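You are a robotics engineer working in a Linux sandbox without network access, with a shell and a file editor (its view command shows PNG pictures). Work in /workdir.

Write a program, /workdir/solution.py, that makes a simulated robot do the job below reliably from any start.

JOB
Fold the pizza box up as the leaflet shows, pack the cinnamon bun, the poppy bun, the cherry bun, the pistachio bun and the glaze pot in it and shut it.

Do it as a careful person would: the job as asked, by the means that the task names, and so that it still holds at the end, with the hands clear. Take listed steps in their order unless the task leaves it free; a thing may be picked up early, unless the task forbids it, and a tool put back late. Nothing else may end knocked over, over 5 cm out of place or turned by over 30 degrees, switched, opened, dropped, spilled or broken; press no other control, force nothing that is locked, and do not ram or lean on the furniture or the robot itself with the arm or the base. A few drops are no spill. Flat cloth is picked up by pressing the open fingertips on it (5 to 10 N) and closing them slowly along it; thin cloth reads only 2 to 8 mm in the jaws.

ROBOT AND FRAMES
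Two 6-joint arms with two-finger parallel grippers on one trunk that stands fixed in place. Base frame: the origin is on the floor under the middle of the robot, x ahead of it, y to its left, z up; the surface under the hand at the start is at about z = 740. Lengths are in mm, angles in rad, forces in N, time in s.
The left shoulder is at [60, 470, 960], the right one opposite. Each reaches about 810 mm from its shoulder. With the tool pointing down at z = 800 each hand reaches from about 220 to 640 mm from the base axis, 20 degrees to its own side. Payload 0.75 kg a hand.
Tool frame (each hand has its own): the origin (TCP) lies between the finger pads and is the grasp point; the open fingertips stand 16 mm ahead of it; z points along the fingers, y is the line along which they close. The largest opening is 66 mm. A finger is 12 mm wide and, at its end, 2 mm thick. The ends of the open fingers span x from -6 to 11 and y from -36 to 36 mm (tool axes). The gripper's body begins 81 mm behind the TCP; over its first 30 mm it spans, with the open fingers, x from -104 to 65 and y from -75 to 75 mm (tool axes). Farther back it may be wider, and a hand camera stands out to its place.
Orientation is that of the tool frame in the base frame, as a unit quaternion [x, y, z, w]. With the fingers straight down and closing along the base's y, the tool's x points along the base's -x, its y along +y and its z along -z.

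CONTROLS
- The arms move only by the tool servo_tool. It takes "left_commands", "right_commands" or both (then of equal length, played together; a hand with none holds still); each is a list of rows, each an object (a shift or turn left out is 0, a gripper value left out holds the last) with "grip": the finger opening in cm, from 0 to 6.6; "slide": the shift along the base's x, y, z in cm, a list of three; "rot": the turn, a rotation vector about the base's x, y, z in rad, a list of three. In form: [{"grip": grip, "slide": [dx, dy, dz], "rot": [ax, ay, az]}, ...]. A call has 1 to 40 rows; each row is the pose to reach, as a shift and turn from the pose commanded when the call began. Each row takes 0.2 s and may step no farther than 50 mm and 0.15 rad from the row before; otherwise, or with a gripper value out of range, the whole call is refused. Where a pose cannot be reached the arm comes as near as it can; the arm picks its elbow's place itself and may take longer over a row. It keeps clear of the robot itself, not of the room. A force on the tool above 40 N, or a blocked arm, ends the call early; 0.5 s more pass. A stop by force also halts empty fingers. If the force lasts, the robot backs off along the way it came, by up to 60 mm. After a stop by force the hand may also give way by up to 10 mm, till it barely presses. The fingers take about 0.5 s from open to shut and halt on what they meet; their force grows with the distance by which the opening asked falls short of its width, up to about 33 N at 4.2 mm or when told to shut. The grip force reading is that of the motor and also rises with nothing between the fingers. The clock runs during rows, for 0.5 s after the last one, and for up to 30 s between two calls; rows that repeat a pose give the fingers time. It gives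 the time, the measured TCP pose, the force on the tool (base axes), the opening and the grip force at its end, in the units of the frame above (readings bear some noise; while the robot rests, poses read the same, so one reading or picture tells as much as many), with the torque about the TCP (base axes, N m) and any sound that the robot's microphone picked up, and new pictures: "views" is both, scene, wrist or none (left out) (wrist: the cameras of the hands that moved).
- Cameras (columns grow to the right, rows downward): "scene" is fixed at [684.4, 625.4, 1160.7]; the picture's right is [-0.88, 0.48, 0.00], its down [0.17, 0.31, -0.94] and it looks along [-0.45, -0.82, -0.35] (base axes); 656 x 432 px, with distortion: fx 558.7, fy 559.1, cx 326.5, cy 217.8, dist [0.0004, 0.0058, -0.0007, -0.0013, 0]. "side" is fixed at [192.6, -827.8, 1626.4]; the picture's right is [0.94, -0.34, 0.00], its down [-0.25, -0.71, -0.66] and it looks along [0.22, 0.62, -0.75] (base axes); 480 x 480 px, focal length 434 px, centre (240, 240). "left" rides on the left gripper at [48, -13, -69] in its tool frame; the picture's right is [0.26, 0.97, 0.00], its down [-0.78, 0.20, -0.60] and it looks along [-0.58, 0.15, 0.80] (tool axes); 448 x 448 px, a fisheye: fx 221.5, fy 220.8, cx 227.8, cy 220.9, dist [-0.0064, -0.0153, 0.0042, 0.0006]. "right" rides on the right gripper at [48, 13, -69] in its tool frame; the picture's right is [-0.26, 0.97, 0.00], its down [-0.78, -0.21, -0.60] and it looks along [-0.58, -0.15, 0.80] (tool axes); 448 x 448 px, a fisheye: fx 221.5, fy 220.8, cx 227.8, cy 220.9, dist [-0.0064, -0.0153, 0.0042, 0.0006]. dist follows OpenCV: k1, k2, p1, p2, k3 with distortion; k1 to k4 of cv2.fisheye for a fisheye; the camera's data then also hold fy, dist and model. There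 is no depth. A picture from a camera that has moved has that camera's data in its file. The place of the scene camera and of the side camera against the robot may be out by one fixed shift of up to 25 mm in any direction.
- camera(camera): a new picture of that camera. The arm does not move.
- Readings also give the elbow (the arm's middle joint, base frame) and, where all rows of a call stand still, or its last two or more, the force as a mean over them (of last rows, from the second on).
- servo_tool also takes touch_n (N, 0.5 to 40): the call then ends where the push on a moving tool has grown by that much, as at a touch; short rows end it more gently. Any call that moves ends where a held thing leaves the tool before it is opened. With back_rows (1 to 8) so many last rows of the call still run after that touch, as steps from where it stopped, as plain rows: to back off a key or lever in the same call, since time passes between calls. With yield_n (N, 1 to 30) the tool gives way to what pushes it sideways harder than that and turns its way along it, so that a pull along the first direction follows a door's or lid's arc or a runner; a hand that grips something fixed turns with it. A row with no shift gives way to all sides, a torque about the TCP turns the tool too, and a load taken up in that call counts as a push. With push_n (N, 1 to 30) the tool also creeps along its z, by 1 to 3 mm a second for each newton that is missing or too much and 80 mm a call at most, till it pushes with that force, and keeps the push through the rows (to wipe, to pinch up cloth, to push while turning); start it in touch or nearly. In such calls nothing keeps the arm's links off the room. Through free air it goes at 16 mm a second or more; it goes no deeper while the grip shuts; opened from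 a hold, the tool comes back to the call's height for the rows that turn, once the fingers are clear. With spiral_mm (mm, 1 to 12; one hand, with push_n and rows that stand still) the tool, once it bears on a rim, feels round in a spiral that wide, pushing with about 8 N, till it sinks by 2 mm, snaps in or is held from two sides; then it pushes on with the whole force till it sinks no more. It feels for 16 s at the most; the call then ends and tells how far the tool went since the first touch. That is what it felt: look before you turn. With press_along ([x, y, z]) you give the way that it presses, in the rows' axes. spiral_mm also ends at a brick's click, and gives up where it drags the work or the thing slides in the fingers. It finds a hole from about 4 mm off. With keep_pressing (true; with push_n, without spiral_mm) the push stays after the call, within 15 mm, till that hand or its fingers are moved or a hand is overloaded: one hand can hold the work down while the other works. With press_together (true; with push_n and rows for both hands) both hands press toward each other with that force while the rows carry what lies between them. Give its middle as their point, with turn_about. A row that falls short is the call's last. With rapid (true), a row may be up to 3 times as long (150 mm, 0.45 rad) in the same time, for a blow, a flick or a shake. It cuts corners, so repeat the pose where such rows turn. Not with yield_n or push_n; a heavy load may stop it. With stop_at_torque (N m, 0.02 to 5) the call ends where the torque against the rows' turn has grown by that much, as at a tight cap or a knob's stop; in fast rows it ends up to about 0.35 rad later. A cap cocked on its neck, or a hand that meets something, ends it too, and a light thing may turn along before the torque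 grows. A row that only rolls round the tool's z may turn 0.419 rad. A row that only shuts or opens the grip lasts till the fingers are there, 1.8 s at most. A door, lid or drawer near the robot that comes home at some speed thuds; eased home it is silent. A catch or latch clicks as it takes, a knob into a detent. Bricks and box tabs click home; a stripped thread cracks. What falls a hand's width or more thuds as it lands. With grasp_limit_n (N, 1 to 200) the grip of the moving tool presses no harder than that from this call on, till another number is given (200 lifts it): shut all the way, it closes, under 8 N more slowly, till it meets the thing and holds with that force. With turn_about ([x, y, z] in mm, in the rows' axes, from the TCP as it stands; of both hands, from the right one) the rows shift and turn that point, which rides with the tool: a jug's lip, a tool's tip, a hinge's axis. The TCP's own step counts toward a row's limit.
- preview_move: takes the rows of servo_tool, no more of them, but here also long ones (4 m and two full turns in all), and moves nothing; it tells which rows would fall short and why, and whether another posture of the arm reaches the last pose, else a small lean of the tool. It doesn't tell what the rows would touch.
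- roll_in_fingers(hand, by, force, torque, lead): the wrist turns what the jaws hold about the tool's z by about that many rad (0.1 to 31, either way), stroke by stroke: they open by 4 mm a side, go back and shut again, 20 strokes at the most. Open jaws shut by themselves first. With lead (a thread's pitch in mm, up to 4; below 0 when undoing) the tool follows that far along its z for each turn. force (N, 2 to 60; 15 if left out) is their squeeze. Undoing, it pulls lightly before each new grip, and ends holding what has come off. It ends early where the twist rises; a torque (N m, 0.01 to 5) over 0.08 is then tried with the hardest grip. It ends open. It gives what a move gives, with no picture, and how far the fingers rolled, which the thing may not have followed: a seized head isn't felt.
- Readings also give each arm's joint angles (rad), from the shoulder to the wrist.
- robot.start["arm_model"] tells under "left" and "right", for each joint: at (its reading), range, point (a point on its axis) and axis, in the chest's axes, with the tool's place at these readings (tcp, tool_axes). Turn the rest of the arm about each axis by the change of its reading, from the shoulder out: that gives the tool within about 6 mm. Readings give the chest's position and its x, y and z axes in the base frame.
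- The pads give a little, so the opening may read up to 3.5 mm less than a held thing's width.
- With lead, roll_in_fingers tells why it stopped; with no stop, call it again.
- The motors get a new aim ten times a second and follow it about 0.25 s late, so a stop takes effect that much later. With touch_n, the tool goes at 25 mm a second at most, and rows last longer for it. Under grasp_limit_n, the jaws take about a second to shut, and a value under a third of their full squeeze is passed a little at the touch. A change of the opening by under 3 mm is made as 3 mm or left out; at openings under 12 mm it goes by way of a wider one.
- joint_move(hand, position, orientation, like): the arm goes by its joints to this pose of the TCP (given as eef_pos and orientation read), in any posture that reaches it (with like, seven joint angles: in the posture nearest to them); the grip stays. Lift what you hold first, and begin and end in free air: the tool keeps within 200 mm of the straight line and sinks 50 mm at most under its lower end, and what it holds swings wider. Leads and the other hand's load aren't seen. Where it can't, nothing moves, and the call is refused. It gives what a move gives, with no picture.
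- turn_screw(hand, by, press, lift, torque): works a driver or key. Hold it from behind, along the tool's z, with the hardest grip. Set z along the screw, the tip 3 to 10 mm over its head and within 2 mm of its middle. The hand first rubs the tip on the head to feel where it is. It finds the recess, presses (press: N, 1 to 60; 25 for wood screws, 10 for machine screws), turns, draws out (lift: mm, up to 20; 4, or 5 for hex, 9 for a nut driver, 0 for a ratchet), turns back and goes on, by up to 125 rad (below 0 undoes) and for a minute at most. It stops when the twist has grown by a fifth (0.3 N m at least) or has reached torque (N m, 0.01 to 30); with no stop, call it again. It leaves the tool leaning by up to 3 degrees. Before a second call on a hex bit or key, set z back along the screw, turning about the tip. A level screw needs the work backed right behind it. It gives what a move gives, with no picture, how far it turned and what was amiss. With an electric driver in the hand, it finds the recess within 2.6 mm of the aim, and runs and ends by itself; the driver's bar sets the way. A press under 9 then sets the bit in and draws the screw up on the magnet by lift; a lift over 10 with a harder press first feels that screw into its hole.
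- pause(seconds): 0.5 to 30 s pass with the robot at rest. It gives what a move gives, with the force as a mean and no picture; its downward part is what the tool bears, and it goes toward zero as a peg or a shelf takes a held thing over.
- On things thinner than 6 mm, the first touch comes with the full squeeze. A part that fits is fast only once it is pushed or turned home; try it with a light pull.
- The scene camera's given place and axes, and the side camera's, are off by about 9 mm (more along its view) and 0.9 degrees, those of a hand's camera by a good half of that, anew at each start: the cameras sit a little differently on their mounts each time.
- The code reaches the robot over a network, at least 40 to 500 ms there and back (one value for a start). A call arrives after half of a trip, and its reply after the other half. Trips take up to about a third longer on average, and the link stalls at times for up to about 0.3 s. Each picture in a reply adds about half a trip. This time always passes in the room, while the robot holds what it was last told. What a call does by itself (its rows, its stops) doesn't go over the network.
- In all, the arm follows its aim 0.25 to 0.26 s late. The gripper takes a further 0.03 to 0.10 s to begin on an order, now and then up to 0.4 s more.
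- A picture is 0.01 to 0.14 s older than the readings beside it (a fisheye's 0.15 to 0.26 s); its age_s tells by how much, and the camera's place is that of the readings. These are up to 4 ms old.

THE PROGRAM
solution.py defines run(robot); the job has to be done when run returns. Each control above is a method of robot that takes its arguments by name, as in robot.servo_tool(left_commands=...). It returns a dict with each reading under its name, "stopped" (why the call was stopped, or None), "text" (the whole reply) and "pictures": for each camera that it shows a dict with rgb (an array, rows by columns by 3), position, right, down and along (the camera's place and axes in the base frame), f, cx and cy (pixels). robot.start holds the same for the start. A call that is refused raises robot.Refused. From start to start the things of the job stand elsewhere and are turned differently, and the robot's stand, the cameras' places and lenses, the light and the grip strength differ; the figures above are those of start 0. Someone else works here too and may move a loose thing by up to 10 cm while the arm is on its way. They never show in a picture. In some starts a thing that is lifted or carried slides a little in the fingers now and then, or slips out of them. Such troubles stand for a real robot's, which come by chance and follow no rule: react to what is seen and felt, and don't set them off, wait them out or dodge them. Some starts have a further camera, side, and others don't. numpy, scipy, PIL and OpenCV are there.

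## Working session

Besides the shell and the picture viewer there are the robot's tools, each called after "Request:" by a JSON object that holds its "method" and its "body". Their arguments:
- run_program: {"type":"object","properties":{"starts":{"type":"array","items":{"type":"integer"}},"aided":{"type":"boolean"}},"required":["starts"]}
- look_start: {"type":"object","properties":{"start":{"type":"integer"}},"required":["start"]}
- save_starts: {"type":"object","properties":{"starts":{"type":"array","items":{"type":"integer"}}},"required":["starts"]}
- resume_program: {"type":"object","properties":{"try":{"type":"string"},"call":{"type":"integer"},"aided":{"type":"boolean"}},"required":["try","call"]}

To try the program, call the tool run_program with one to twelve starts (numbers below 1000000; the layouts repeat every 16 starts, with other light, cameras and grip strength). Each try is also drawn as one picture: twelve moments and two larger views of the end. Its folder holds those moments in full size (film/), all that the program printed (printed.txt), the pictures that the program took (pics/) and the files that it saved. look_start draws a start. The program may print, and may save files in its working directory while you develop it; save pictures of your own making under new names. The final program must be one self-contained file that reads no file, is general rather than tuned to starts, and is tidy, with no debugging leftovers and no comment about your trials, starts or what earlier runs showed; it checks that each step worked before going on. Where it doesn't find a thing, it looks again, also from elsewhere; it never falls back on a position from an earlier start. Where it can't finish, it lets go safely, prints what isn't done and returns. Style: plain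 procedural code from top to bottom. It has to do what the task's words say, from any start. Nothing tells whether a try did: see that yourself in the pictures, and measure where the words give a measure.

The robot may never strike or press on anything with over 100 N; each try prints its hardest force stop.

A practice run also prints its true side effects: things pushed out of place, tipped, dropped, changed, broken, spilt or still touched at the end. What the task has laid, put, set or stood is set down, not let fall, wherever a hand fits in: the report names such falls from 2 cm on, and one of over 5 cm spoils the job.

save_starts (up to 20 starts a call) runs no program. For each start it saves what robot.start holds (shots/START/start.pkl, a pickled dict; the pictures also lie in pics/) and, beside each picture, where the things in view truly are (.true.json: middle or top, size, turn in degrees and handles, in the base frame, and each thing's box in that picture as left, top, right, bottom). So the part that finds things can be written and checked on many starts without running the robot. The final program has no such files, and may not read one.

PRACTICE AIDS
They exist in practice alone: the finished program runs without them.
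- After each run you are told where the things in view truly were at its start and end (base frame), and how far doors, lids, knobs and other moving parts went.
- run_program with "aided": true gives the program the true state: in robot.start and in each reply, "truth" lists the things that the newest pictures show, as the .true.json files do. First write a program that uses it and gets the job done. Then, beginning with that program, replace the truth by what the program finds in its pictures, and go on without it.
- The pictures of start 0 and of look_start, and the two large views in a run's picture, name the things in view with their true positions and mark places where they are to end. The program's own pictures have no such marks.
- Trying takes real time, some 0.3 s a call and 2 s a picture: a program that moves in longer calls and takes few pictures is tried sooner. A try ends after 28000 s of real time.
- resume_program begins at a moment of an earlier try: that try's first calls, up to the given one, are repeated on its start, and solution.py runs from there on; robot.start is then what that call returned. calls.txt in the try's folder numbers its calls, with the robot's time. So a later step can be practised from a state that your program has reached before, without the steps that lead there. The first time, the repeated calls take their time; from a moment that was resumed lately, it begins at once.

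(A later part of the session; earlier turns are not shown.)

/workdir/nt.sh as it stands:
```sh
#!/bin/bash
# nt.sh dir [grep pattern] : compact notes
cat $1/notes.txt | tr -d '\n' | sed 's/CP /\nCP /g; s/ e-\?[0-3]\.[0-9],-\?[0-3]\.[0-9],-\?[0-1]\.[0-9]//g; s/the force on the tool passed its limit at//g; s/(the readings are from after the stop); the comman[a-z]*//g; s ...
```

Request:
{"method": "run_program", "body": {"starts": [164,171,160,163,169,174], "aided": true}}

```text
start 164: the program ran to its end; ended at 1084 s after 454 calls; force stops 0; side effects: bun box front is still touched; bun box inner is still touched; picture: runs/088_start164/film.png
truly, at the start (base frame, mm): pizza box middle [489.0, -118.0, 741.0], turned -175.0 degrees; cinnamon bun middle [387.0, 153.0, 762.0]; pizza box inside top [489.0, -120.0, 743.0], turned -175.0 degrees; poppy bun middle [383.0, 243.0, 762.0]; cherry bun middle [477.0, 157.0, 762.0]; pistachio bun middle [472.0, 247.0, 762.0]; glaze pot middle [567.0, 161.0, 764.0], turned -87.0 degrees; pizza box right front ear middle [362.0, -5.0, 741.0], turned to -0.0 degrees (shut 90.0, open 0.0); pizza box right side middle [372.0, -127.0, 741.0], turned to 0.0 degrees (shut 90.0, open 0.0); pizza box front wall middle [479.0, 5.0, 741.0], turned to -0.0 degrees (shut 90.0, open 0.0); pizza box wall top middle [477.0, 35.0, 741.0], turned to -0.0 degrees (shut 90.0, open 0.0); pizza box inner wall middle [475.0, 64.0, 741.0], turned to 0.0 degrees (shut 90.0, open 0.0); pizza box right back ear middle [381.0, -249.0, 741.0], turned to 0.0 degrees (shut 90.0, open 0.0); dark serving board middle [474.0, 202.0, 745.0], turned -87.0 degrees; pizza box back wall middle [499.0, -241.0, 741.0], turned to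 -0.0 degrees (shut 90.0, open 0.0); pizza box left front ear middle [597.0, 14.0, 741.0], turned to -0.0 degrees (shut 90.0, open 0.0)
truly, at the end (base frame, mm): pizza box middle [384.0, -597.0, 1045.0], turned -169.0 degrees; cinnamon bun middle [387.0, 153.0, 762.0]; pizza box inside top [385.0, -597.0, 1047.0], turned -169.0 degrees; poppy bun middle [383.0, 243.0, 762.0]; cherry bun middle [477.0, 157.0, 762.0]; pistachio bun middle [472.0, 247.0, 762.0]; glaze pot middle [567.0, 161.0, 764.0], turned -87.0 degrees; pizza box inner wall middle [330.0, -475.0, 956.0], turned to 3.7 degrees (shut 90.0, open 0.0); pizza box front wall middle [340.0, -519.0, 960.0], turned to -8.1 degrees (shut 90.0, open 0.0); pizza box wall top middle [331.0, -501.0, 942.0], turned to 78.4 degrees (shut 90.0, open 0.0); pizza box left front ear middle [414.0, -499.0, 980.0], turned to 82.5 degrees (shut 90.0, open 0.0); pizza box right front ear middle [291.0, -524.0, 1022.0], turned to 83.8 degrees (shut 90.0, open 0.0); pizza box left side middle [474.0, -560.0, 1034.0], turned to 83.0 degrees (shut 90.0, open 0.0); pizza box right side middle [297.0, -595.0, 1092.0], turned to 81.7 degrees (shut 90.0, open 0.0); pizza box left back ear middle [482.0, -627.0, 1109.0], turned to 83.4 degrees (shut 90.0, open 0.0); pizza box right back ear middle [358.0, -650.0, 1150.0], turned to 84.1 degrees (shut 90.0, open 0.0)
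truly, parts that move: pizza box right front ear turns from 90 (shut) to 0 (open) degrees: -0 at the start, -9.3 to 144.4 on the way, 83.8 at the end; pizza box right side turns from 90 (shut) to 0 (open) degrees: 0 at the start, 0 to 140.6 on the way, 81.7 at the end; pizza box front wall turns from 90 (shut) to 0 (open) degrees: -0 at the start, -8.9 to 0.8 on the way, -8.1 at the end; pizza box wall top turns from 90 (shut) to 0 (open) degrees: -0 at the start, -0 to 100.3 on the way, 78.4 at the end; pizza box inner wall turns from 90 (shut) to 0 (open) degrees: 0 at the start, -1.5 to 13.4 on the way, 3.7 at the end; pizza box right back ear turns from 90 (shut) to 0 (open) degrees: 0 at the start, -9.5 to 144.5 on the way, 84.1 at the end; pizza box back wall turns from 90 (shut) to 0 (open) degrees: -0 at the start, -0.6 to 0.2 on the way, -0 at the end; pizza box left front ear turns from 90 (shut) to 0 (open) degrees: -0 at the start, -11.8 to 142.1 on the way, 82.5 at the end

start 171: the program ran to its end; ended at 2546 s after 1100 calls; force stops 0; side effects: none; picture: runs/088_start171/film.png
truly, at the start (base frame, mm): pizza box middle [360.0, -155.0, 741.0], turned -167.0 degrees; cinnamon bun middle [324.0, 124.0, 762.0]; pizza box inside top [361.0, -157.0, 743.0], turned -167.0 degrees; poppy bun middle [311.0, 213.0, 762.0]; cherry bun middle [414.0, 137.0, 762.0]; pistachio bun middle [400.0, 226.0, 762.0]; glaze pot middle [502.0, 150.0, 764.0], turned -82.0 degrees; pizza box front wall middle [332.0, -35.0, 741.0], turned to -0.0 degrees (shut 90.0, open 0.0); pizza box wall top middle [325.0, -6.0, 741.0], turned to -0.0 degrees (shut 90.0, open 0.0); pizza box inner wall middle [319.0, 23.0, 741.0], turned to 0.0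 degrees (shut 90.0, open 0.0); pizza box right front ear middle [217.0, -63.0, 741.0], turned to -0.0 degrees (shut 90.0, open 0.0); pizza box right side middle [245.0, -182.0, 741.0], turned to 0.0 degrees (shut 90.0, open 0.0); pizza box left front ear middle [447.0, -9.0, 741.0], turned to -0.0 degrees (shut 90.0, open 0.0); pizza box left side middle [475.0, -128.0, 741.0], turned to 0.0 degrees (shut 90.0, open 0.0); dark serving board middle [407.0, 182.0, 745.0], turned -82.0 degrees; pizza box back wall middle [388.0, -275.0, 741.0], turned to -0.0 degrees (shut 90.0, open 0.0)
truly, at the end (base frame, mm): pizza box middle [292.0, -33.0, 741.0], turned 180.0 degrees; cinnamon bun middle [250.0, -69.0, 755.0]; pizza box inside top [292.0, -34.0, 743.0], turned 180.0 degrees; poppy bun middle [333.0, -74.0, 755.0]; cherry bun middle [333.0, 15.0, 755.0]; pistachio bun middle [250.0, 14.0, 755.0]; glaze pot middle [293.0, -32.0, 757.0], turned -52.0 degrees; dark serving board middle [407.0, 181.0, 745.0], turned -82.0 degrees; box leaflet middle [684.0, -439.0, 873.0], turned -109.0 degrees; pizza box wall top middle [292.0, 61.0, 795.0], turned to 81.0 degrees (shut 90.0, open 0.0); pizza box front wall middle [292.0, 64.0, 768.0], turned to 89.5 degrees (shut 90.0, open 0.0); pizza box left front ear middle [355.0, 60.0, 768.0], turned to 89.6 degrees (shut 90.0, open 0.0); pizza box back wall middle [291.0, -129.0, 768.0], turned to 90.4 degrees (shut 90.0, open 0.0); pizza box inner wall middle [292.0, 57.0, 769.0], turned to 98.1 degrees (shut 90.0, open 0.0); pizza box left back ear middle [353.0, -127.0, 768.0], turned to 89.9 degrees (shut 90.0, open 0.0); pizza box lid flap middle [292.0, 54.0, 766.0], turned to 88.6 degrees (shut 90.0, open 0.0)
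truly, parts that move: pizza box front wall turns from 90 (shut) to 0 (open) degrees: -0 at the start, -0.2 to 91.3 on the way, 89.5 at the end; pizza box wall top turns from 90 (shut) to 0 (open) degrees: -0 at the start, -0.1 to 96.9 on the way, 81 at the end; pizza box inner wall turns from 90 (shut) to 0 (open) degrees: 0 at the start, -3.7 to 108.6 on the way, 98.1 at the end; pizza box right front ear turns from 90 (shut) to 0 (open) degrees: -0 at the start, -7.2 to 145.1 on the way, 89.6 at the end; pizza box right side turns from 90 (shut) to 0 (open) degrees: 0 at the start, 0 to 139.6 on the way, 89.5 at the end; pizza box left front ear turns from 90 (shut) to 0 (open) degrees: -0 at the start, -10.7 to 144.3 on the way, 89.6 at the end; pizza box left side turns from 90 (shut) to 0 (open) degrees: 0 at the start, 0 to 141.2 on the way, 89.5 at the end; pizza box back wall turns from 90 (shut) to 0 (open) degrees: -0 at the start, -0.5 to 90.4 on the way, 90.4 at the end

start 160: the program ran to its end; ended at 2460 s after 1089 calls; force stops 0; side effects: none; picture: runs/088_start160/film.png
truly, at the start (base frame, mm): pizza box middle [431.0, -176.0, 741.0], turned -175.0 degrees; cinnamon bun middle [328.0, 72.0, 762.0]; pizza box inside top [431.0, -178.0, 743.0], turned -175.0 degrees; poppy bun middle [294.0, 155.0, 762.0]; cherry bun middle [412.0, 106.0, 762.0]; pistachio bun middle [377.0, 189.0, 762.0]; glaze pot middle [495.0, 140.0, 764.0], turned -68.0 degrees; dark serving board middle [394.0, 148.0, 745.0], turned -68.0 degrees; pizza box right front ear middle [302.0, -65.0, 741.0], turned to -0.0 degrees (shut 90.0, open 0.0); pizza box right side middle [313.0, -187.0, 741.0], turned to 0.0 degrees (shut 90.0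, open 0.0); pizza box front wall middle [419.0, -54.0, 741.0], turned to -0.0 degrees (shut 90.0, open 0.0); pizza box wall top middle [416.0, -24.0, 741.0], turned to -0.0 degrees (shut 90.0, open 0.0); pizza box inner wall middle [414.0, 5.0, 741.0], turned to 0.0 degrees (shut 90.0, open 0.0); pizza box right back ear middle [325.0, -309.0, 741.0], turned to 0.0 degrees (shut 90.0, open 0.0); pizza box back wall middle [442.0, -299.0, 741.0], turned to -0.0 degrees (shut 90.0, open 0.0); pizza box left front ear middle [537.0, -43.0, 741.0], turned to -0.0 degrees (shut 90.0, open 0.0)
truly, at the end (base frame, mm): pizza box middle [305.0, -88.0, 741.0], turned 179.0 degrees; cinnamon bun middle [260.0, -126.0, 755.0]; pizza box inside top [305.0, -90.0, 743.0], turned 179.0 degrees; poppy bun middle [344.0, -127.0, 755.0]; cherry bun middle [341.0, -41.0, 755.0]; pistachio bun middle [258.0, -46.0, 755.0]; glaze pot middle [303.0, -89.0, 757.0], turned -113.0 degrees; dark serving board middle [394.0, 148.0, 745.0], turned -68.0 degrees; pizza box back wall middle [303.0, -185.0, 768.0], turned to 90.4 degrees (shut 90.0, open 0.0); pizza box left back ear middle [366.0, -183.0, 768.0], turned to 90.0 degrees (shut 90.0, open 0.0); pizza box right back ear middle [241.0, -180.0, 768.0], turned to 90.0 degrees (shut 90.0, open 0.0); box leaflet middle [708.0, -505.0, 873.0], turned -93.0 degrees; dark trug handle middle [675.0, 390.0, 748.0], turned -90.0 degrees; pizza box wall top middle [307.0, 5.0, 795.0], turned to 81.5 degrees (shut 90.0, open 0.0); pizza box lid middle [305.0, -93.0, 791.0], turned to 91.5 degrees (shut 90.0, open 0.0); pizza box front wall middle [307.0, 8.0, 768.0], turned to 89.5 degrees (shut 90.0, open 0.0)
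truly, parts that move: pizza box right front ear turns from 90 (shut) to 0 (open) degrees: -0 at the start, -7.9 to 145.8 on the way, 89.6 at the end; pizza box right side turns from 90 (shut) to 0 (open) degrees: 0 at the start, 0 to 139.9 on the way, 89.4 at the end; pizza box front wall turns from 90 (shut) to 0 (open) degrees: -0 at the start, -0.1 to 91.3 on the way, 89.5 at the end; pizza box wall top turns from 90 (shut) to 0 (open) degrees: -0 at the start, -0.1 to 97.1 on the way, 81.5 at the end; pizza box inner wall turns from 90 (shut) to 0 (open) degrees: 0 at the start, -1.5 to 109.6 on the way, 97.7 at the end; pizza box right back ear turns from 90 (shut) to 0 (open) degrees: 0 at the start, -8.2 to 145.7 on the way, 90 at the end; pizza box back wall turns from 90 (shut) to 0 (open) degrees: -0 at the start, -2.2 to 90.4 on the way, 90.4 at the end; pizza box left front ear turns from 90 (shut) to 0 (open) degrees: -0 at the start, -11.1 to 142.7 on the way, 89.6 at the end

start 163: the program ran to its end; ended at 1419 s after 608 calls; force stops 0; side effects: bun box lid is still touched; picture: runs/088_start163/film.png
truly, at the start (base frame, mm): pizza box middle [392.0, -210.0, 741.0], turned -167.0 degrees; cinnamon bun middle [327.0, 106.0, 762.0]; pizza box inside top [392.0, -212.0, 743.0], turned -167.0 degrees; poppy bun middle [328.0, 196.0, 762.0]; cherry bun middle [418.0, 105.0, 762.0]; pistachio bun middle [418.0, 195.0, 762.0]; glaze pot middle [507.0, 105.0, 764.0], turned -90.0 degrees; pizza box front wall middle [364.0, -90.0, 741.0], turned to -0.0 degrees (shut 90.0, open 0.0); pizza box right side middle [277.0, -237.0, 741.0], turned to 0.0 degrees (shut 90.0, open 0.0); pizza box wall top middle [357.0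, -61.0, 741.0], turned to -0.0 degrees (shut 90.0, open 0.0); pizza box left side middle [507.0, -183.0, 741.0], turned to 0.0 degrees (shut 90.0, open 0.0); pizza box right front ear middle [249.0, -118.0, 741.0], turned to -0.0 degrees (shut 90.0, open 0.0); pizza box inner wall middle [350.0, -33.0, 741.0], turned to 0.0 degrees (shut 90.0, open 0.0); pizza box left front ear middle [479.0, -64.0, 741.0], turned to -0.0 degrees (shut 90.0, open 0.0); pizza box back wall middle [420.0, -330.0, 741.0], turned to -0.0 degrees (shut 90.0, open 0.0); pizza box right back ear middle [305.0, -357.0, 741.0], turned to 0.0 degrees (shut 90.0, open 0.0)
truly, at the end (base frame, mm): pizza box middle [292.0, -454.0, 796.0], turned 156.0 degrees; cinnamon bun middle [327.0, 106.0, 762.0]; pizza box inside top [292.0, -456.0, 797.0], turned 156.0 degrees; poppy bun middle [328.0, 196.0, 762.0]; cherry bun middle [418.0, 105.0, 762.0]; pistachio bun middle [418.0, 195.0, 762.0]; glaze pot middle [507.0, 105.0, 764.0], turned -90.0 degrees; pizza box right side middle [227.0, -423.0, 866.0], turned to 78.1 degrees (shut 90.0, open 0.0); pizza box right back ear middle [217.0, -522.0, 863.0], turned to 85.5 degrees (shut 90.0, open 0.0); pizza box right front ear middle [289.0, -345.0, 851.0], turned to 84.2 degrees (shut 90.0, open 0.0); pizza box left back ear middle [322.0, -571.0, 795.0], turned to 83.7 degrees (shut 90.0, open 0.0); pizza box left side middle [380.0, -492.0, 772.0], turned to 82.1 degrees (shut 90.0, open 0.0); pizza box back wall middle [245.0, -568.0, 803.0], turned to -1.1 degrees (shut 90.0, open 0.0); pizza box left front ear middle [395.0, -393.0, 783.0], turned to 83.7 degrees (shut 90.0, open 0.0); pizza box front wall middle [338.0, -340.0, 788.0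], turned to 0.6 degrees (shut 90.0, open 0.0); pizza box inner wall middle [368.0, -302.0, 809.0], turned to 0.7 degrees (shut 90.0, open 0.0)
truly, parts that move: pizza box front wall turns from 90 (shut) to 0 (open) degrees: -0 at the start, -8.8 to 0.6 on the way, 0.6 at the end; pizza box right side turns from 90 (shut) to 0 (open) degrees: 0 at the start, 0 to 140.5 on the way, 78.1 at the end; pizza box wall top turns from 90 (shut) to 0 (open) degrees: -0 at the start, -0 to 96.9 on the way, 53.9 at the end; pizza box left side turns from 90 (shut) to 0 (open) degrees: 0 at the start, 0 to 141.3 on the way, 82.1 at the end; pizza box right front ear turns from 90 (shut) to 0 (open) degrees: -0 at the start, -9.2 to 145.1 on the way, 84.2 at the end; pizza box inner wall turns from 90 (shut) to 0 (open) degrees: 0 at the start, -1.4 to 14.4 on the way, 0.7 at the end; pizza box left front ear turns from 90 (shut) to 0 (open) degrees: -0 at the start, -10.9 to 144.5 on the way, 83.7 at the end; pizza box back wall turns from 90 (shut) to 0 (open) degrees: -0 at the start, -1.1 to 0.2 on the way, -1.1 at the end

start 169: the program ran to its end; ended at 2350 s after 1051 calls; force stops 0; side effects: none; picture: runs/088_start169/film.png
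truly, at the start (base frame, mm): pizza box middle [433.0, -163.0, 741.0], turned 167.0 degrees; cinnamon bun middle [403.0, 127.0, 762.0]; pizza box inside top [432.0, -165.0, 743.0], turned 167.0 degrees; poppy bun middle [416.0, 216.0, 762.0]; cherry bun middle [492.0, 115.0, 762.0]; pistachio bun middle [504.0, 203.0, 762.0]; glaze pot middle [581.0, 102.0, 764.0], turned -98.0 degrees; pizza box right side middle [318.0, -136.0, 741.0], turned to -0.0 degrees (shut 90.0, open 0.0); pizza box right front ear middle [346.0, -17.0, 741.0], turned to -0.0 degrees (shut 90.0, open 0.0); pizza box right back ear middle [290.0, -255.0, 741.0], turned to 0.0 degrees (shut 90.0, open 0.0); pizza box front wall middle [461.0, -43.0, 741.0], turned to -0.0 degrees (shut 90.0, open 0.0); pizza box wall top middle [467.0, -14.0, 741.0], turned to -0.0 degrees (shut 90.0, open 0.0); pizza box back wall middle [405.0, -283.0, 741.0], turned to -0.0 degrees (shut 90.0, open 0.0); dark serving board middle [498.0, 159.0, 745.0], turned -98.0 degrees; pizza box inner wall middle [474.0, 15.0, 741.0], turned to -0.0 degrees (shut 90.0, open 0.0); pizza box right lid wing middle [272.0, -377.0, 741.0], turned to 0.0 degrees (shut 90.0, open 0.0)
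truly, at the end (base frame, mm): pizza box middle [384.0, -38.0, 741.0], turned -179.0 degrees; cinnamon bun middle [343.0, -85.0, 755.0]; pizza box inside top [384.0, -40.0, 743.0], turned -179.0 degrees; poppy bun middle [422.0, -78.0, 755.0]; cherry bun middle [421.0, 8.0, 755.0]; pistachio bun middle [341.0, 0.0, 755.0]; glaze pot middle [385.0, -40.0, 757.0], turned -68.0 degrees; dark serving board middle [498.0, 159.0, 745.0], turned -98.0 degrees; pizza box wall top middle [382.0, 55.0, 795.0], turned to 81.1 degrees (shut 90.0, open 0.0); pizza box right back ear middle [323.0, -133.0, 768.0], turned to 90.0 degrees (shut 90.0, open 0.0); pizza box back wall middle [385.0, -135.0, 768.0], turned to 90.4 degrees (shut 90.0, open 0.0); pizza box front wall middle [382.0, 58.0, 768.0], turned to 89.5 degrees (shut 90.0, open 0.0); pizza box right front ear middle [319.0, 54.0, 768.0], turned to 89.6 degrees (shut 90.0, open 0.0); pizza box inner wall middle [382.0, 51.0, 769.0], turned to 98.0 degrees (shut 90.0, open 0.0); pizza box lid flap middle [382.0, 48.0, 766.0], turned to 88.7 degrees (shut 90.0, open 0.0); pizza box left back ear middle [448.0, -131.0, 768.0], turned to 90.0 degrees (shut 90.0, open 0.0)
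truly, parts that move: pizza box right side turns from 90 (shut) to 0 (open) degrees: -0 at the start, -0 to 140.3 on the way, 89.5 at the end; pizza box right front ear turns from 90 (shut) to 0 (open) degrees: -0 at the start, -8.8 to 144.2 on the way, 89.6 at the end; pizza box right back ear turns from 90 (shut) to 0 (open) degrees: 0 at the start, -9.1 to 145.8 on the way, 90 at the end; pizza box front wall turns from 90 (shut) to 0 (open) degrees: -0 at the start, -0.1 to 91.4 on the way, 89.5 at the end; pizza box wall top turns from 90 (shut) to 0 (open) degrees: -0 at the start, -0.1 to 96.5 on the way, 81.1 at the end; pizza box back wall turns from 90 (shut) to 0 (open) degrees: -0 at the start, -0.8 to 90.4 on the way, 90.4 at the end; pizza box inner wall turns from 90 (shut) to 0 (open) degrees: -0 at the start, -3 to 108.2 on the way, 98 at the end; pizza box right lid wing turns from 90 (shut) to 0 (open) degrees: 0 at the start, 0 to 144.4 on the way, 88 at the end

start 174: the program ran to its end; ended at 1121 s after 487 calls; force stops 2, the hardest at 40 N; side effects: bun box back is still touched; picture: runs/088_start174/film.png
truly, at the start (base frame, mm): pizza box middle [329.0, -258.0, 741.0], turned -177.0 degrees; cinnamon bun middle [327.0, 14.0, 762.0]; pizza box inside top [329.0, -260.0, 743.0], turned -177.0 degrees; poppy bun middle [319.0, 103.0, 762.0]; cherry bun middle [417.0, 21.0, 762.0]; pistachio bun middle [409.0, 110.0, 762.0]; glaze pot middle [506.0, 29.0, 764.0], turned -85.0 degrees; pizza box front wall middle [323.0, -135.0, 741.0], turned to -0.0 degrees (shut 90.0, open 0.0); pizza box left front ear middle [441.0, -130.0, 741.0], turned to -0.0 degrees (shut 90.0, open 0.0); pizza box wall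 top middle [322.0, -105.0, 741.0], turned to -0.0 degrees (shut 90.0, open 0.0); pizza box left side middle [447.0, -253.0, 741.0], turned to 0.0 degrees (shut 90.0, open 0.0); pizza box inner wall middle [320.0, -76.0, 741.0], turned to 0.0 degrees (shut 90.0, open 0.0); pizza box right front ear middle [205.0, -142.0, 741.0], turned to -0.0 degrees (shut 90.0, open 0.0); pizza box right side middle [211.0, -264.0, 741.0], turned to -0.0 degrees (shut 90.0, open 0.0); pizza box back wall middle [335.0, -381.0, 741.0], turned to -0.0 degrees (shut 90.0, open 0.0); pizza box left back ear middle [453.0, -375.0, 741.0], turned to 0.0 degrees (shut 90.0, open 0.0)
truly, at the end (base frame, mm): pizza box middle [283.0, -496.0, 801.0], turned 146.0 degrees; cinnamon bun middle [327.0, 14.0, 762.0]; pizza box inside top [283.0, -498.0, 802.0], turned 146.0 degrees; poppy bun middle [319.0, 103.0, 762.0]; cherry bun middle [417.0, 21.0, 762.0]; pistachio bun middle [409.0, 110.0, 762.0]; glaze pot middle [506.0, 29.0, 764.0], turned -85.0 degrees; pizza box right front ear middle [300.0, -388.0, 860.0], turned to 84.3 degrees (shut 90.0, open 0.0); pizza box right side middle [227.0, -456.0, 875.0], turned to 74.5 degrees (shut 90.0, open 0.0); pizza box right back ear middle [199.0, -555.0, 874.0], turned to 77.8 degrees (shut 90.0, open 0.0); pizza box left front ear middle [396.0, -451.0, 784.0], turned to 82.1 degrees (shut 90.0, open 0.0); pizza box front wall middle [347.0, -391.0, 793.0], turned to 0.6 degrees (shut 90.0, open 0.0); pizza box inner wall middle [384.0, -355.0, 811.0], turned to 0.6 degrees (shut 90.0, open 0.0); pizza box wall top middle [363.0, -367.0, 793.0], turned to 48.0 degrees (shut 90.0, open 0.0); pizza box left side middle [364.0, -547.0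, 772.0], turned to 80.8 degrees (shut 90.0, open 0.0); pizza box left back ear middle [296.0, -617.0, 797.0], turned to 82.8 degrees (shut 90.0, open 0.0)
truly, parts that move: pizza box front wall turns from 90 (shut) to 0 (open) degrees: -0 at the start, -9.2 to 0.7 on the way, 0.6 at the end; pizza box left front ear turns from 90 (shut) to 0 (open) degrees: -0 at the start, -11.3 to 141.8 on the way, 82.1 at the end; pizza box wall top turns from 90 (shut) to 0 (open) degrees: -0 at the start, -0 to 88.1 on the way, 48 at the end; pizza box left side turns from 90 (shut) to 0 (open) degrees: 0 at the start, 0 to 141.5 on the way, 80.8 at the end; pizza box inner wall turns from 90 (shut) to 0 (open) degrees: 0 at the start, -1.4 to 14.5 on the way, 0.6 at the end; pizza box right front ear turns from 90 (shut) to 0 (open) degrees: -0 at the start, -8 to 145.4 on the way, 84.3 at the end; pizza box right side turns from 90 (shut) to 0 (open) degrees: -0 at the start, -0.1 to 140 on the way, 74.5 at the end; pizza box back wall turns from 90 (shut) to 0 (open) degrees: -0 at the start, -1.6 to 0.2 on the way, -1.6 at the end
```

```bash
cd /workdir && for s in 164 163 174; do echo "== $s"; ./nt.sh runs/088_start$s | cut -c1-3500; done
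```

```text
== 164
CAL gauge [-6.   4.5] 0.5 
CP raise_sides call 56 t=144 box 483,-113 y185 |rs 0(0) [room -7,-0.10>40 to 438,-216 y185] | u4 g-0.1 g0.2 c-1 t-6/-7=2 |rs 2(2) u1 g-0.1 g1.5 c-3 t-4/-6=41 |rs 20(19) c-2 t2/-2=79 |rs 46(44) r1.9=89 o=141 |rs 85(83) |ls 0(1) [room -1,-0.06>41 to 426,-222 y180] | g0.4 c-0 t-9/-7=16 |ls 17(16) c-0 t-0/-2=77 |ls 43(42) r1.9=90 o=142 |ls 83(84) 
CP turn_ears_in call 216 t=518 box 408,-227 y179 |rfe -1(-1) e144/83 |rfe 87(85) rs 81(82) |lfe -3(-1) e142/84 |lfe 86(84) ls 83(82) |lbe -2(-1) e143/85 |lbe 83(84) ls 82(82) |rbe 1(-1) e144/84 |rbe 83(85) rs 83(82) 
CP roll_front call 315 t=725 box 406,-224 y179 |wt 2(-0) [room 37,-0.06>52 to 372,-264 y180] | g-0.3 g0.1 g1.6 c-1 t-5/-5=1/-0 |wt 1(0) u-1 g0.3 c-2 t-4/-4=4/-2 |wt 3(2) g-0.1 g0.7 c-2 t-3/-4=27/13 |wt 10(9) c-0 ~ t-3/-2=43/12 |wt 20(20) c-0 t1/-1=67/12 |wt 35(37) c-10 t-0/1=100/9 |wt 35(76) f22/7 e130.3,-2.2,-150.7 |wt 35(80) f40/7 e113.3,91.0,14.8 |wt 35(82) f14/7 e45.7,209.8,59.3 Stopped, as the box is not to be seen. Not done: rolling the front wall over, folding the lid's wings and flap, packing the buns and the pot, shutting the box.
== 163
CAL gauge [-6.6  3.9] 0.3 
CP raise_sides call 56 t=142 box 385,-206 y194 |rs -0(0) [room -7,0.05>-2 to 408,-240 y194] | [room -8,0.08>1 to 474,-324 y193] | [room -5,0.10>1 to 408,-246 y192] | u2 g0.4 c-4 t-7/-5=0 |rs 0(0) [room -20,0.12>1 to 408,-252 y193] | [room -6,0.11] u-1 g0.4 c-4 t-4/-5=2 |rs 2(2) [room -10,0.12>1 to 408,-246 y192] | [room -3,0.12] u1 g0.2 c-5 t-1/-5=44 |rs 23(21) [room -9,0.12>3 to 408,-240 y191] | [room -2,0.12] c-2 t1/-1=74 |rs 41(40) [room -12,0.12>3 to 426,-318 y190] | [room -1,0.12>5 to 420,-300 y191] r2.2=85 o=140 |rs 84(83) |ls 0(0) [room -1,0.07>40 to 342,-264 y180] | g0.3 c-0 t-8/-7=4 |ls 5(4) g0.6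 c-6 t-4/-4=13 |ls 14(13) c-0 t-2/-3=69 |ls 37(36) r1.9=89 o=141 |ls 84(83) 
CP turn_ears_in call 329 t=766 box 311,-270 y183 |rfe -1(-1) [room 8,-0.54>42 to 384,-234 y180] | e145/83 |rfe 87(85) rs 82(82) |lfe -1(-1) e144/84 |lfe 87(85) ls 83(82) |lbe -2(-1) e144/84 |lbe 84(85) ls 84(83) |rbe -0(-1) e147/82 |rbe 85(86) rs 82(81) 
CP roll_front call 445 t=1005 box 384,-237 y181 |wt 1(-0) [room 50,0.02>51 to 384,-270 y180] | g0.5 c-1 t-4/-5=0/-0 |wt 1(0) g0.1 g0.8 c-3 t-6/-4=1/-1 |wt 1(0) g-0.2 g0.3 c-1 t-4/-5=2/0 |wt 2(2) g0.2 c-0 t-6/-5=6/-1 |wt 6(5) c-0 t-4/-2=18/-1 ~ |wt 17(17) c-1 t0/-2=64/12 |wt 34(34) c-12 t-1/1=97/9 |wt 34(55) f23/7 e35.9,145.9,25.0 |wt 34(55) f42/7 e36.9,144.6,23.9 |wt 34(55) f37/7 e36.1,144.4,23.9 Stopped, as the box is not to be seen. Not done: rolling the front wall over, folding the lid's wings and flap, packing the buns and the pot, shutting the box.
== 174
CAL gauge [-0.1 -0.6] -0.1 
CP raise_sides call 54 t=116 box 329,-258 y183 |rs 1(0) [room -29,-0.61>20 to 402,-288 y183] | [room 14,0.00>24 to 408,-294 y180] | u-0 g-0.2 g0.6 c-2 t-3/-7=41 |rs 21(19) c-1 t3/-1=82 |rs 48(46) r2.2=88 o=140 |rs 85(82) |ls -2(0) g0.8 c-1 t-8/-7=0 |ls -1(0) g0.4 c-1 t-8/-7=4 |ls 3(4) g0.1 g1.5 c-1 t-9/-7=7 |ls 6(7) g0.8 c-2 SHORT ['stopped in row 10 (right hand):  40 N '] |ls 15(16) [room 28,0.08>41 to 396,-312 y174] | [room 37,0.12] c-0 t-2/-3=72 |ls 40(38) r3.8=80 o=142 |ls 83(83) 
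CP turn_ears_in call 259 t=584 box 384,-312 y177 |rfe -1(-1) e145/82 |rfe 87(86) rs 82(81) |lfe -1(-1) e142/84 |lfe 84(84) ls 82(82) |lbe -2(-1) e142/84 |lbe 82(84) ls 81(81) |rbe 0(-1) SHORT ['stopped in row 2 (right hand):  40 N '] |rbe 77(78) rs 74(74) 
CP roll_front call 363 t=788 box 377,-299 y175 |wt 1(-0) g0.0 g1.0 c-1 t-7/-5=0/-0 |wt 1(0) g0.0 g0.4 c-1 t-6/-5=1/-0 |wt 1(1) g0.0 g0.4 c-1 t-6/-5=6/-1 |wt 5(4) g-0.2 g-0.1 g1.3 c-1 t-3/-5=30/14 |wt 12(11) c-1 t-1/-2=54/13 |wt 28(28) c-4 t-1/0=88/10 |wt 28(49) f18/7 e13.2,196.6,48.1 |wt 28(49) f38/7 e21.3,176.5,28.9 |wt 28(49) f29/7 e20.9,176.0,28.7 Stopped, as the box is not to be seen. Not done: rolling the front wall over, folding the lid's wings and flap, packing the buns and the pot, shutting the box.
```

```bash
cd /workdir && for s in 171 160 169; do echo "== $s"; ./nt.sh runs/088_start$s | cut -c1-2500; done; cat tmp/lg.py; cat tmp/at.py; cat res.py
```

```text
== 171
CAL gauge [ 8.  -4.2] -0.7 
CP raise_sides call 56 t=132 box 367,-159 y192 |rs -0(0) [room 9,-0.10>-1 to 390,-144 y192] | [room -1,0.06>1 to 390,-150 y192] g0.4 c-1 t-7/-7=1 |rs 1(1) g0.5 c-1 t-8/-7=10 |rs 10(10) [room -6,0.12] c-2 t0/-3=65 |rs 36(35) [room -11,0.11>16 to 378,-162 y190] | r4.0=77 |rs 40(39) [room -13,0.12>12 to 378,-162 y191] | r2.4=85 o=140 |rs 83(82) |ls -0(1) g-0.0 g1.5 c-3 t-6/-6=11 |ls 11(11) c-1 ~ t-4/-3=27 |ls 28(27) c-0 t1/1=97 |ls 56(55) r2.0=90 o=141 |ls 84(83) 
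CP turn_ears_in call 251 t=603 box 357,-173 y194 |rfe -0(-1) [room 26,-0.16>43 to 378,-180 y180] | e145/83 |rfe 87(86) rs 81(81) |lfe -2(-1) e144/84 |lfe 87(85) ls 82(82) |lbe -2(-1) e143/84 |lbe 84(85) ls 83(82) |rbe 1(-1) e145/82 |rbe 83(85) rs 81(81) 
CP roll_front call 361 t=835 box 377,-176 y181 |wt 1(-0) [room 20,-1.00>45 to 354,-258 y180] | g0.2 c-1 t-5/-5=1/-0 |wt 1(0) g0.5 c-1 t-5/-5=6/-1 |wt 5(5) g0.0 g1.1 c-1 t-3/-5=30/12 |wt 12(11) c-2 ~ t-2/-2=48/12 |wt 23(23) c-0 t-2/-1=77/12 ~ |wt 43(44) r2.0=80/10 o=95/10 |wt 55(56) 
CP roll call 490 t=1158 box 349,-314 y179 [room -114,-1.00>45 to 348,-132 y180] | CAL | w2.0-0/54/1 66/38/-4 35/54/0 F-0:49/54/0 F6:67/54/0 F6:89/51/0 F-5:91/51/0 F4:90/55/2 F6:91/58/5 F9:91/63/13 F11:91/62/30 ~ F2:89/84/45 F3:89/96/52 ~ F-3:89/97/60 w19.6 g23:89/93/68 w19.1 g22:89/92/70 w18.9 g22:89/91/72 w18.7 g22:89/90/73 w18.7 g21:89/89/74 w18.5 g20:89/88/75 S w18.9 z21.0 F16 89/88/76 [] w17.4 g10:89/84/81 w15.4 g14:89/79/89 w13.2 g15:89/73/98 w9.5 g14:90/70/109 S w9.2 z18.7 F16 90/74/106 ['click, click'] |fw 92(90) 
CP raise_lid_flaps call 609 t=1422 box 347,-134 y179 |f 2(0) g0.1 g1.6 c-1 t-12/-10=18 |f 17(18) c0 t3/-2=88 |f 50(49) r2.0=90 o=143 |f 85(84) |rw 2(0) [room -26,-0.39>42 to 432,-84 y174] | g0.3 c-1 t-11/-10=0 |rw 2(0) g0.7 c-1 t-11/-10=0 |rw 1(0) g0.5 c-1 t-12/-10=14 |rw 15(14) c-2 t3/-3=78 |rw 43(43) r2.0=89 o=145 |rw 87(86) |lw 2(1) g-0.0 g0.7 c-1 t-12/-10=0 |lw 2(0) g-0.2 g0.8 c-5 t-9/-8=4 |lw 6(4) g0.7 c-5 t-8/-7=12 |lw 13(12) c-1 t-5/-3=21 |lw 23(21) c-0 t5/-0=86 |lw 46(46) f99/2 r2.0=89 o=146 |lw 87(86) |f 85(84) [room 30,0.12>6 to 300,-42 y180] | f91/2 [room 3,0.12] 
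CP pack call 899 t=2128 box 299,-38 y180 {0.79 }che:-3,-0,0  [cin l 0.111 l0.15] . w43.1 g0.9 .  [pop l 0.110 l-0.30] . w43.1 g1.3 .  [che l 0.114 l0.15] . w43.1 g0.1 .  [pis l 0.116 l0.15] . w43.1 g0.7 .  [gla l 0.117 l0.00] . w39.8 g7.0 . | f101/2 <0.77>cin:-0,-2,0 <0.72>pop:-2,-1,-0 <0.71>che:1,-1,0 <0.79>pis:0,-1,0 <0.94>gla:-0,-1,-0 
CP close_box call 1045 t=2409 box 299,-39 y179 | f91/2 lift:0/9/84/86/84 |bw 21(0) l 1(-2) f95/2 e-0.1,-4.6,0.1 118:0/27/84/86/86 L2 L2 L2:0/44/84/86/86 L3 L2 L3:0/61/84/87/87 L2 L3 L2:0/80/105/88/88 out:0/81/96/88/88 press:0/92/89/88/88 off:0/92/89/88/88 sight [ 11.   6.  10.   7. -19.] |l 86(92) 
CP end call 1099 t=2542 box 300,-39 y179 
== 160
CAL gauge [-3.   4.9] 0.5 
CP raise_sides call 54 t=120 box 428,-171 y186 |rs -0(0) [room -7,0.10>41 to 396,-234 y186] | g-0.0 g1.4 c-1 t-7/-7=16 |rs 17(16) c-2 ~ t-3/-2=62 |rs 35(33) r2.5=82 o=140 |rs 84(82) |ls 0(1) g-0.4 g0.0 g1.7 c-1 t-7/-7=0 |ls 0(0) g0.0 g0.2 c-1 t-7/-7=5 |ls 6(5) g0.3 c-1 t-8/-7=14 |ls 14(14) c-0 t0/-3=72 |ls 40(39) r2.0=90 o=141 |ls 84(83) 
CP turn_ears_in call 217 t=514 box 403,-229 y188 |rfe -0(-1) e146/82 |rfe 87(86) rs 81(81) |lfe -1(-1) e143/84 |lfe 85(84) ls 83(82) |lbe -2(-1) e145/84 |lbe 84(85) ls 83(82) |rbe 1(-1) e146/83 |rbe 85(86) rs 82(82) 
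CP roll_front call 314 t=719 box 404,-232 y189 |wt 1(-0) g0.4 c-1 t-6/-5=5/-2 |wt 4(4) g-0.8 g0.2 c-1 t-4/-5=8/-1 |wt 8(7) c-1 t-2/-2=45/11 |wt 20(21) c-0 t1/-1=70/12 |wt 38(39) r1.7=77/13 o=92/12 |wt 56(57) 
CP roll call 411 t=966 box 408,-281 y189 [room -107,-1.00>24 to 336,-168 y168] | CAL | w2.0-0/54/3 67/34/-1 36/52/3 F-2:48/52/3 F5:67/52/3 F6:89/51/3 F-6:91/50/3 F6:87/56/4 F5:90/57/6 F8:91/59/14 F11:91/57/33 F11:91/50/58 F2:90/97/53 F1:90/97/62 w21.3 g30:89/94/68 w19.3 g29:89/86/79 w18.2 g26:89/84/82 w17.6 g24:89/82/85 w17.1 g22:89/80/88 w9.5 g21:90/69/110 S w8.7 z16.7 F21 90/80/100 ['click, click'] |fw 92(90) 
CP raise_lid_flaps call 517 t=1199 box 333,-169 y168 |f 3(0) [room -26,0.11>48 to 336,-168 y180] | g-0.4 g0.4 c-0 t-11/-10=22 |f 21(22) c-1 t-2/-1=100 |f 58(57) r1.7=90 o=143 |f 86(85) |rw 2(0) [room -55,-0.50>43 to 408,-384 y180] | f85/7 u1 g-0.1 g1.1 c-1 t-9/-10=0 |rw 1(0) u2 g0.4 c-1 t-9/-10=0 |rw 1(0) u2 g0.2 c-5 t-8/-8=16 |rw 16(16) c-2 t3/-2=82 |rw 16(46) f21/7 e-7.0,-127.5,-3.2 |rw 45(46) f112/5 r2.0=88 o=145 |rw 85(86) |lw 2(1) [room 5,-0.11>40 to 498,-108 y162] | g-0.3 g0.9 c-1 t-10/-10=0 |lw 2(0) g-0.1 g1.0 c-0 t-11/-10=0 |lw 2(0) g-0.0 g1.3 c-0 t-9/-10=3 |lw 5(3) g-0.3 g0.6 c-1 t-9/-10=12 |lw 13(12) c-0 t-4/-3=20 |lw 22(20) c-0 t4/-0=83 |lw 46(46) r2.0=89 o=146 |lw 87(86) |f 85(84) [room 67,0.09>4 to 300,-90 y180] | f82/7 e-1.2,4.5,0.2 [room -5,0.12>4 to 300,-90 y180] 
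CP pack call 868 t=2041 box 300,-84 y179  [cin r 0.109 l0.15] . w43.1 g0.2 .  [pop l 0.059 l0.42] . w43.1 g1.1 .  [che l 0.061 l-0.42] (0.72 2.5,-2.3)che:4,-2,0 w43.1 g0.3 .  [pis l 0.094 l0.00] . w43.1 g0.5 .  [gla l 0.112 l-0.30] . w39.2 g7.7 . | f98/2 <0.72>cin:1,-1,-0 <0.64>pop:1,-1,0 <0.72>che:1,1,0 <0.77>pis:1,0,-0 <0.96>gla:0,-1,0 
CP close_box call 1032 t=2323 box 301,-85 y180 | f87/7 lift:0/9/84/85/83 |bw 22(0) l -0(-2) f102/2 e0.5,-4.1,0.0 118:0/27/84/85/83 L2 L2 L2:0/44/84/85/85 L3 L3 L4:0/61/84/87/87 L3 L3 L3:0/80/104/88/88 out:0/81/96/88/88 press:0/91/89/88/88 off:0/92/89/88/88 sight [ 10.   6.   9.   8. -20.] |l 86(92) 
CP end call 1088 t=2456 box 302,-87 y179 
== 169
CAL gauge [-1.1 -4. ] -0.5 
CP raise_sides call 56 t=135 box 431,-166 y166 |rs -0(0) [room -22,0.12>42 to 492,-222 y166] | g-0.3 g0.9 c-1 t-8/-7=0 |rs 0(0) u1 g-0.2 g0.8 c-2 t-5/-7=1 |rs 2(1) u-0 g0.4 c-3 t-5/-6=39 |rs 19(18) c-2 t2/-2=80 |rs 45(44) r2.0=88 o=140 |rs 84(83) |ls 0(0) [room -17,-0.00>41 to 426,-222 y180] | g-0.2 g1.7 c-1 t-8/-7=12 |ls 12(12) c-1 t-2/-3=60 |ls 32(31) r2.0=90 o=141 |ls 83(83) 
CP turn_ears_in call 240 t=555 box 402,-223 y182 |rfe -2(-1) e144/83 |rfe 86(85) rs 81(82) |lfe -1(-1) e142/84 |lfe 85(84) ls 82(82) |lbe -2(-1) e143/84 |lbe 83(84) ls 82(82) |rbe 2(-1) e146/83 |rbe 84(86) rs 83(82) 
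CP roll_front call 341 t=763 box 405,-222 y180 |wt 1(-0) [room 29,-0.02>42 to 414,-294 y180] | g-0.4 g1.0 c-1 t-1/-5=27/14 |wt 9(9) c-0 t-1/-2=47/11 |wt 22(22) c-1 t0/-1=70/12 |wt 38(39) r1.8=79/11 o=94/10 |wt 56(56) 
CP roll call 426 t=976 box 412,-324 y180 [room -146,-1.00>31 to 420,-120 y174] | CAL | w2.00/54/1 66/38/-3 35/53/2 F-1:47/53/2 F6:65/53/2 F5:88/52/2 F-5:87/52/2 F4:88/55/2 F6:90/57/5 F8:91/59/12 F11:91/56/34 F3:89/68/53 F6:88/88/58 F-1:89/96/63 w20.5 g20:89/92/69 w19.2 g29:89/89/74 w18.2 g26:89/85/80 w17.9 g25:89/85/80 w17.8 g24:89/84/82 w17.6 g23:89/83/83 S w17.6 z19.5 F20 89/82/85 [] w16.9 g4:89/75/96 w14.0 g7:89/72/102 w11.1 g3:90/70/108 w8.8 g9:90/72/108 S w9.1 z5.5 F14 90/80/100 ['click, click'] |fw 91(90) 
CP raise_lid_flaps call 544 t=1239 box 417,-121 y174 |f 1(0) f85/7 g0.4 c-1 t-9/-10=17 |f 17(17) c0 t-4/-2=95 ~ |f 54(53) r1.8=90 o=143 |f 86(84) |rw 2(0) [room -41,0.07>40 to 528,-150 y168] | u-1 g-0.4 g1.0 c-1 t-10/-10=0 |rw 2(0) u1 g-0.4 g1.0 c-2 t-11/-10=3 |rw 4(3) u8 g0.5 c-1 t-11/-10=19 |rw 20(19) [room 76,-0.01>44 to 450,-366 y186] | c-2 t3/-1=85 |rw 47(48) r2.0=89 o=144 |rw 86(85) |lw 0(0) [room 33,0.01>69 to 534,-132 y162] | g0.7 c-0 t-10/-10=1 |lw 2(1) g0.2 c-1 t-9/-10=19 |lw 20(19) c-0 t3/-1=76 |lw 41(41) r2.0=89 o=146 |lw 87(86) |f 85(84) [room 59,0.09>6 to 384,-48 y180] | [room 5,0.12] 
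CP pack call 830 t=1928 box 380,-47 y180 {0.81 }pis:4,1,0  [cin l 0.066 l0.42] . w43.0 g0.4 .  [pop l 0.051 l0.42] . w43.2 g0.4 .  [che l 0.061 l0.42] . w43.2 g0.1 .  [pis l 0.094 l0.00] . w43.2 g0.5 .  [gla l 0.086 l-0.42] . w39.5 g8.1 . | f101/2 <0.73>cin:1,-2,-0 <0.68>pop:1,-2,-0 <0.68>che:1,0,-0 <0.80>pis:1,-1,0 <0.96>gla:0,-1,0 
CP close_box call 994 t=2202 box 381,-46 y180 | lift:0/11/84/86/86 |bw 20(0) l 1(-1) e0.7,-4.1,-0.0 118:0/27/84/85/86 L1 L1 L0:0/45/84/85/86 L1 L1 L2:0/62/86/87/87 L2 L3 L1:0/81/105/88/88 out:0/83/95/88/88 press:0/92/89/88/88 off:0/92/89/88/88 sight [  9.   5.   7.   7. -18.] |l 86(92) 
CP end call 1050 t=2342 box 383,-45 y180 
# lg.py run first last cols [overlay] : montage of logged pictures by call number
exec(open('/workdir/off.py').read())
L=load_log(sys.argv[1]); a,b=int(sys.argv[2]),int(sys.argv[3]); S=[x for x in L if a<=x['call']<=b]
ims=[]
for i,x in enumerate(S):
    v=view_of(x); ARM[x['hand']]['cal']=x['cal']
    if len(sys.argv)>5:
        k=[i for i,y in enumerate(L) if y is x][0]; n=next((y for y in L[k+1:] if y['tag']!=x['tag'] or y['box'][1]!=x['box'][1]),L[-1])
        BOX.update(at=n['box'][0],yaw=n['box'][1]); ANGLE.update(n['angle']); ims.append(overlay(v,int(sys.argv[5])))
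    else: ims.append(x['pic']['rgb'][:,:,::-1])
mont(ims,'tmp/a.png',int(sys.argv[4]),labels=[x['call'] for x in S])
# at.py run call : appends state (box, angles, cal) of the first logged picture after that call to tmp/blob.py
import sys,pickle,glob,numpy as np
L=pickle.load(open(sorted(glob.glob('runs/%s*/log.pkl'%sys.argv[1]))[0],'rb')); c=int(sys.argv[2])
x=next(x for x in L if x['call']>c)
cal={h:[y for y in L if y['hand']==h and y['call']<=c+60][-1]['cal'].tolist() for h in ('left','right')}
open('tmp/blob.py','a').write('AT=%r\n'%((x['box'][0].tolist(),float(x['box'][1]),{k:float(v) for k,v in x['angle'].items()},cal),))
open('tmp/blob.py','a').write('''def restore_at(robot):
    restore(robot,BLOB); take(robot.start); BOX.update(at=np.array(AT[0]),yaw=AT[1]); ANGLE.update(AT[2])
    for h,a in ARM.items():
        a['cal']=np.array(AT[3][h]); a['aim']=true_pose(h); a['trim']=np.zeros(6); a['unsure']=True; a['grip']=66.0
        a['sent']=np.array(robot.start[h+'_eef_pos'],float),Rotation.from_quat(robot.start[h+'_orientation']).as_matrix()
    ARM['left']['aim']=(np.array([340,400,TABLE+220.]),ARM['left']['aim'][1])
''')
print(x['call'],x['box'],{k:round(np.degrees(v)) for k,v in x['angle'].items()})
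# res.py run tag : prints call number, writes tmp/blob.py
import sys,glob,pickle,base64
cp=pickle.load(open(sorted(glob.glob('runs/%s*/cp.pkl'%sys.argv[1]))[0],'rb'))
print({k:v[0] for k,v in cp.items()})
open('tmp/blob.py','w').write('BLOB=%r\n'%base64.b64encode(cp[sys.argv[2]][1]).decode())
```

```bash
cd /workdir && sed -n '/^def bite(/,/^def pinch_over/p' keep/079/fold.py; tail -60 runs/088_start164/calls.txt | cut -c1-160 | head -45
```

```text
def bite(name, squeeze):
    """The outer finger slides over the table up to the flap's edge, the inner one stands on the card inside the crease,
    and the hand squeezes and tilts, which lifts the edge; then it lets the flap spring back."""
    arm, size, angle = ARM["right"], FLAPS[name][2], max(ANGLE[name], 0)
    flat = angle < np.radians(6)
    top = np.radians(33 if flat else 48)
    hold = bite_hold(name, top)[0]
    reach = size * np.cos(angle) + 2 * np.sin(angle)
    width = min(OPEN, reach + 13)
    inset, level, weight = width - reach, -0.04 + min(angle / 4, 0.05) * (not flat), max(21, 1.65 * squeeze)

    def sliding(u, press):
        return flap_step(hold, -0.085, reach + u, 0, -width / 2, width, press)

    def standing(tilt, w, grip, press=weight):
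        return flap_step(hold, tilt, -inset - 5, CARD, w / 2, grip, press)
    come_down(sliding(8, 3), width, 15 + size * np.sin(angle))
    follow({"right": [sliding(u, 3) for u in (8, 8, 5, 2, -1, -4, -5)] + [sliding(-5, 18)] * 2})
    if flat:
        ground = outer_height(name)
        for _ in range(4):
            follow({"right": [standing(level, width, width, 20)] * 2})
            gap = outer_height(name) - ground
            note("g%.1f" % gap)
            if gap > 0.15:
                level -= (gap - 0.2) / width
                break
            level += 0.015
    follow({"right": [standing(level, width, width)] * 2 + [standing(level, width - 1, width - 12)] * 4}, grasp_limit_n=squeeze)
    note("c%.0f" % (arm["width"] - width))
    inside = np.clip(arm["width"] + 1.5 - reach, 1, inset)
    if not flat and inside < min(8, inset - 3):
        raise Hindered  # the standing finger has slid to the crease, which would trap it
    tilts = np.r_[-0.02, 0.02, np.linspace(0, top, int(top / 0.08) + 1)[1:]]
    rise = np.minimum(np.sin(angle) + (3 + inside * np.sin(tilts)) / size, 0.8)
    widths = size * np.sqrt(1 - rise ** 2) + inside * np.cos(tilts)
    widths += np.linspace(arm["width"] - widths[0], -3 * top, len(tilts))
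    follow({"right": [standing(t, w, w - 9 - 8 * t, weight - 8 * t) for t, w in zip(tilts, widths)]})
    if arm["width"] > widths[-1] - 9 or not flat:
        wait(4)
    note("t%.0f" % (arm["width"] - widths[-1]), name)
    tilt = tilt_at(name)
    follow({"right": [standing(tilt, w, w, 6) for w in np.linspace(arm["width"], OPEN, 5)] + [standing(tilt, OPEN, OPEN, 6)]
            + [flap_step(hold, tilt * (1 - u), (inset + 12) * min(2 * u, 1) - inset - 5, CARD + 24 * u, OPEN / 2) for u in np.linspace(0, 1, 8)]})
    move("right", arm["aim"][0] + 50 * UP)


def pinch_over(name, top):
395 918.4 s servo_tool
396 919.3 s servo_tool
397 924.0 s pause
398 928.1 s servo_tool
399 929.4 s servo_tool
400 930.4 s servo_tool
401 931.4 s joint_move
402 935.0 s servo_tool
403 936.3 s pause
404 936.5 s camera
405 943.9 s servo_tool
406 945.1 s pause
407 945.3 s camera
408 952.2 s servo_tool
409 953.3 s servo_tool
410 954.4 s servo_tool
411 955.5 s servo_tool
412 956.9 s servo_tool
413 959.0 s servo_tool
414 965.7 s servo_tool
415 969.6 s servo_tool
416 974.3 s pause
417 978.4 s servo_tool
418 979.6 s servo_tool
419 983.7 s servo_tool
420 985.0 s pause
421 985.1 s camera
422 992.5 s servo_tool
423 993.8 s pause
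424 994.0 s camera
425 1000.6 s servo_tool
426 1001.7 s servo_tool
427 1002.8 s servo_tool
428 1003.9 s servo_tool
429 1005.6 s servo_tool
430 1007.6 s servo_tool
431 1014.3 s servo_tool
432 1017.6 s servo_tool
433 1022.2 s pause
434 1026.3 s servo_tool
435 1027.6 s servo_tool
436 1031.7 s servo_tool
437 1033.0 s pause
438 1033.2 s camera
439 1040.3 s servo_tool
```

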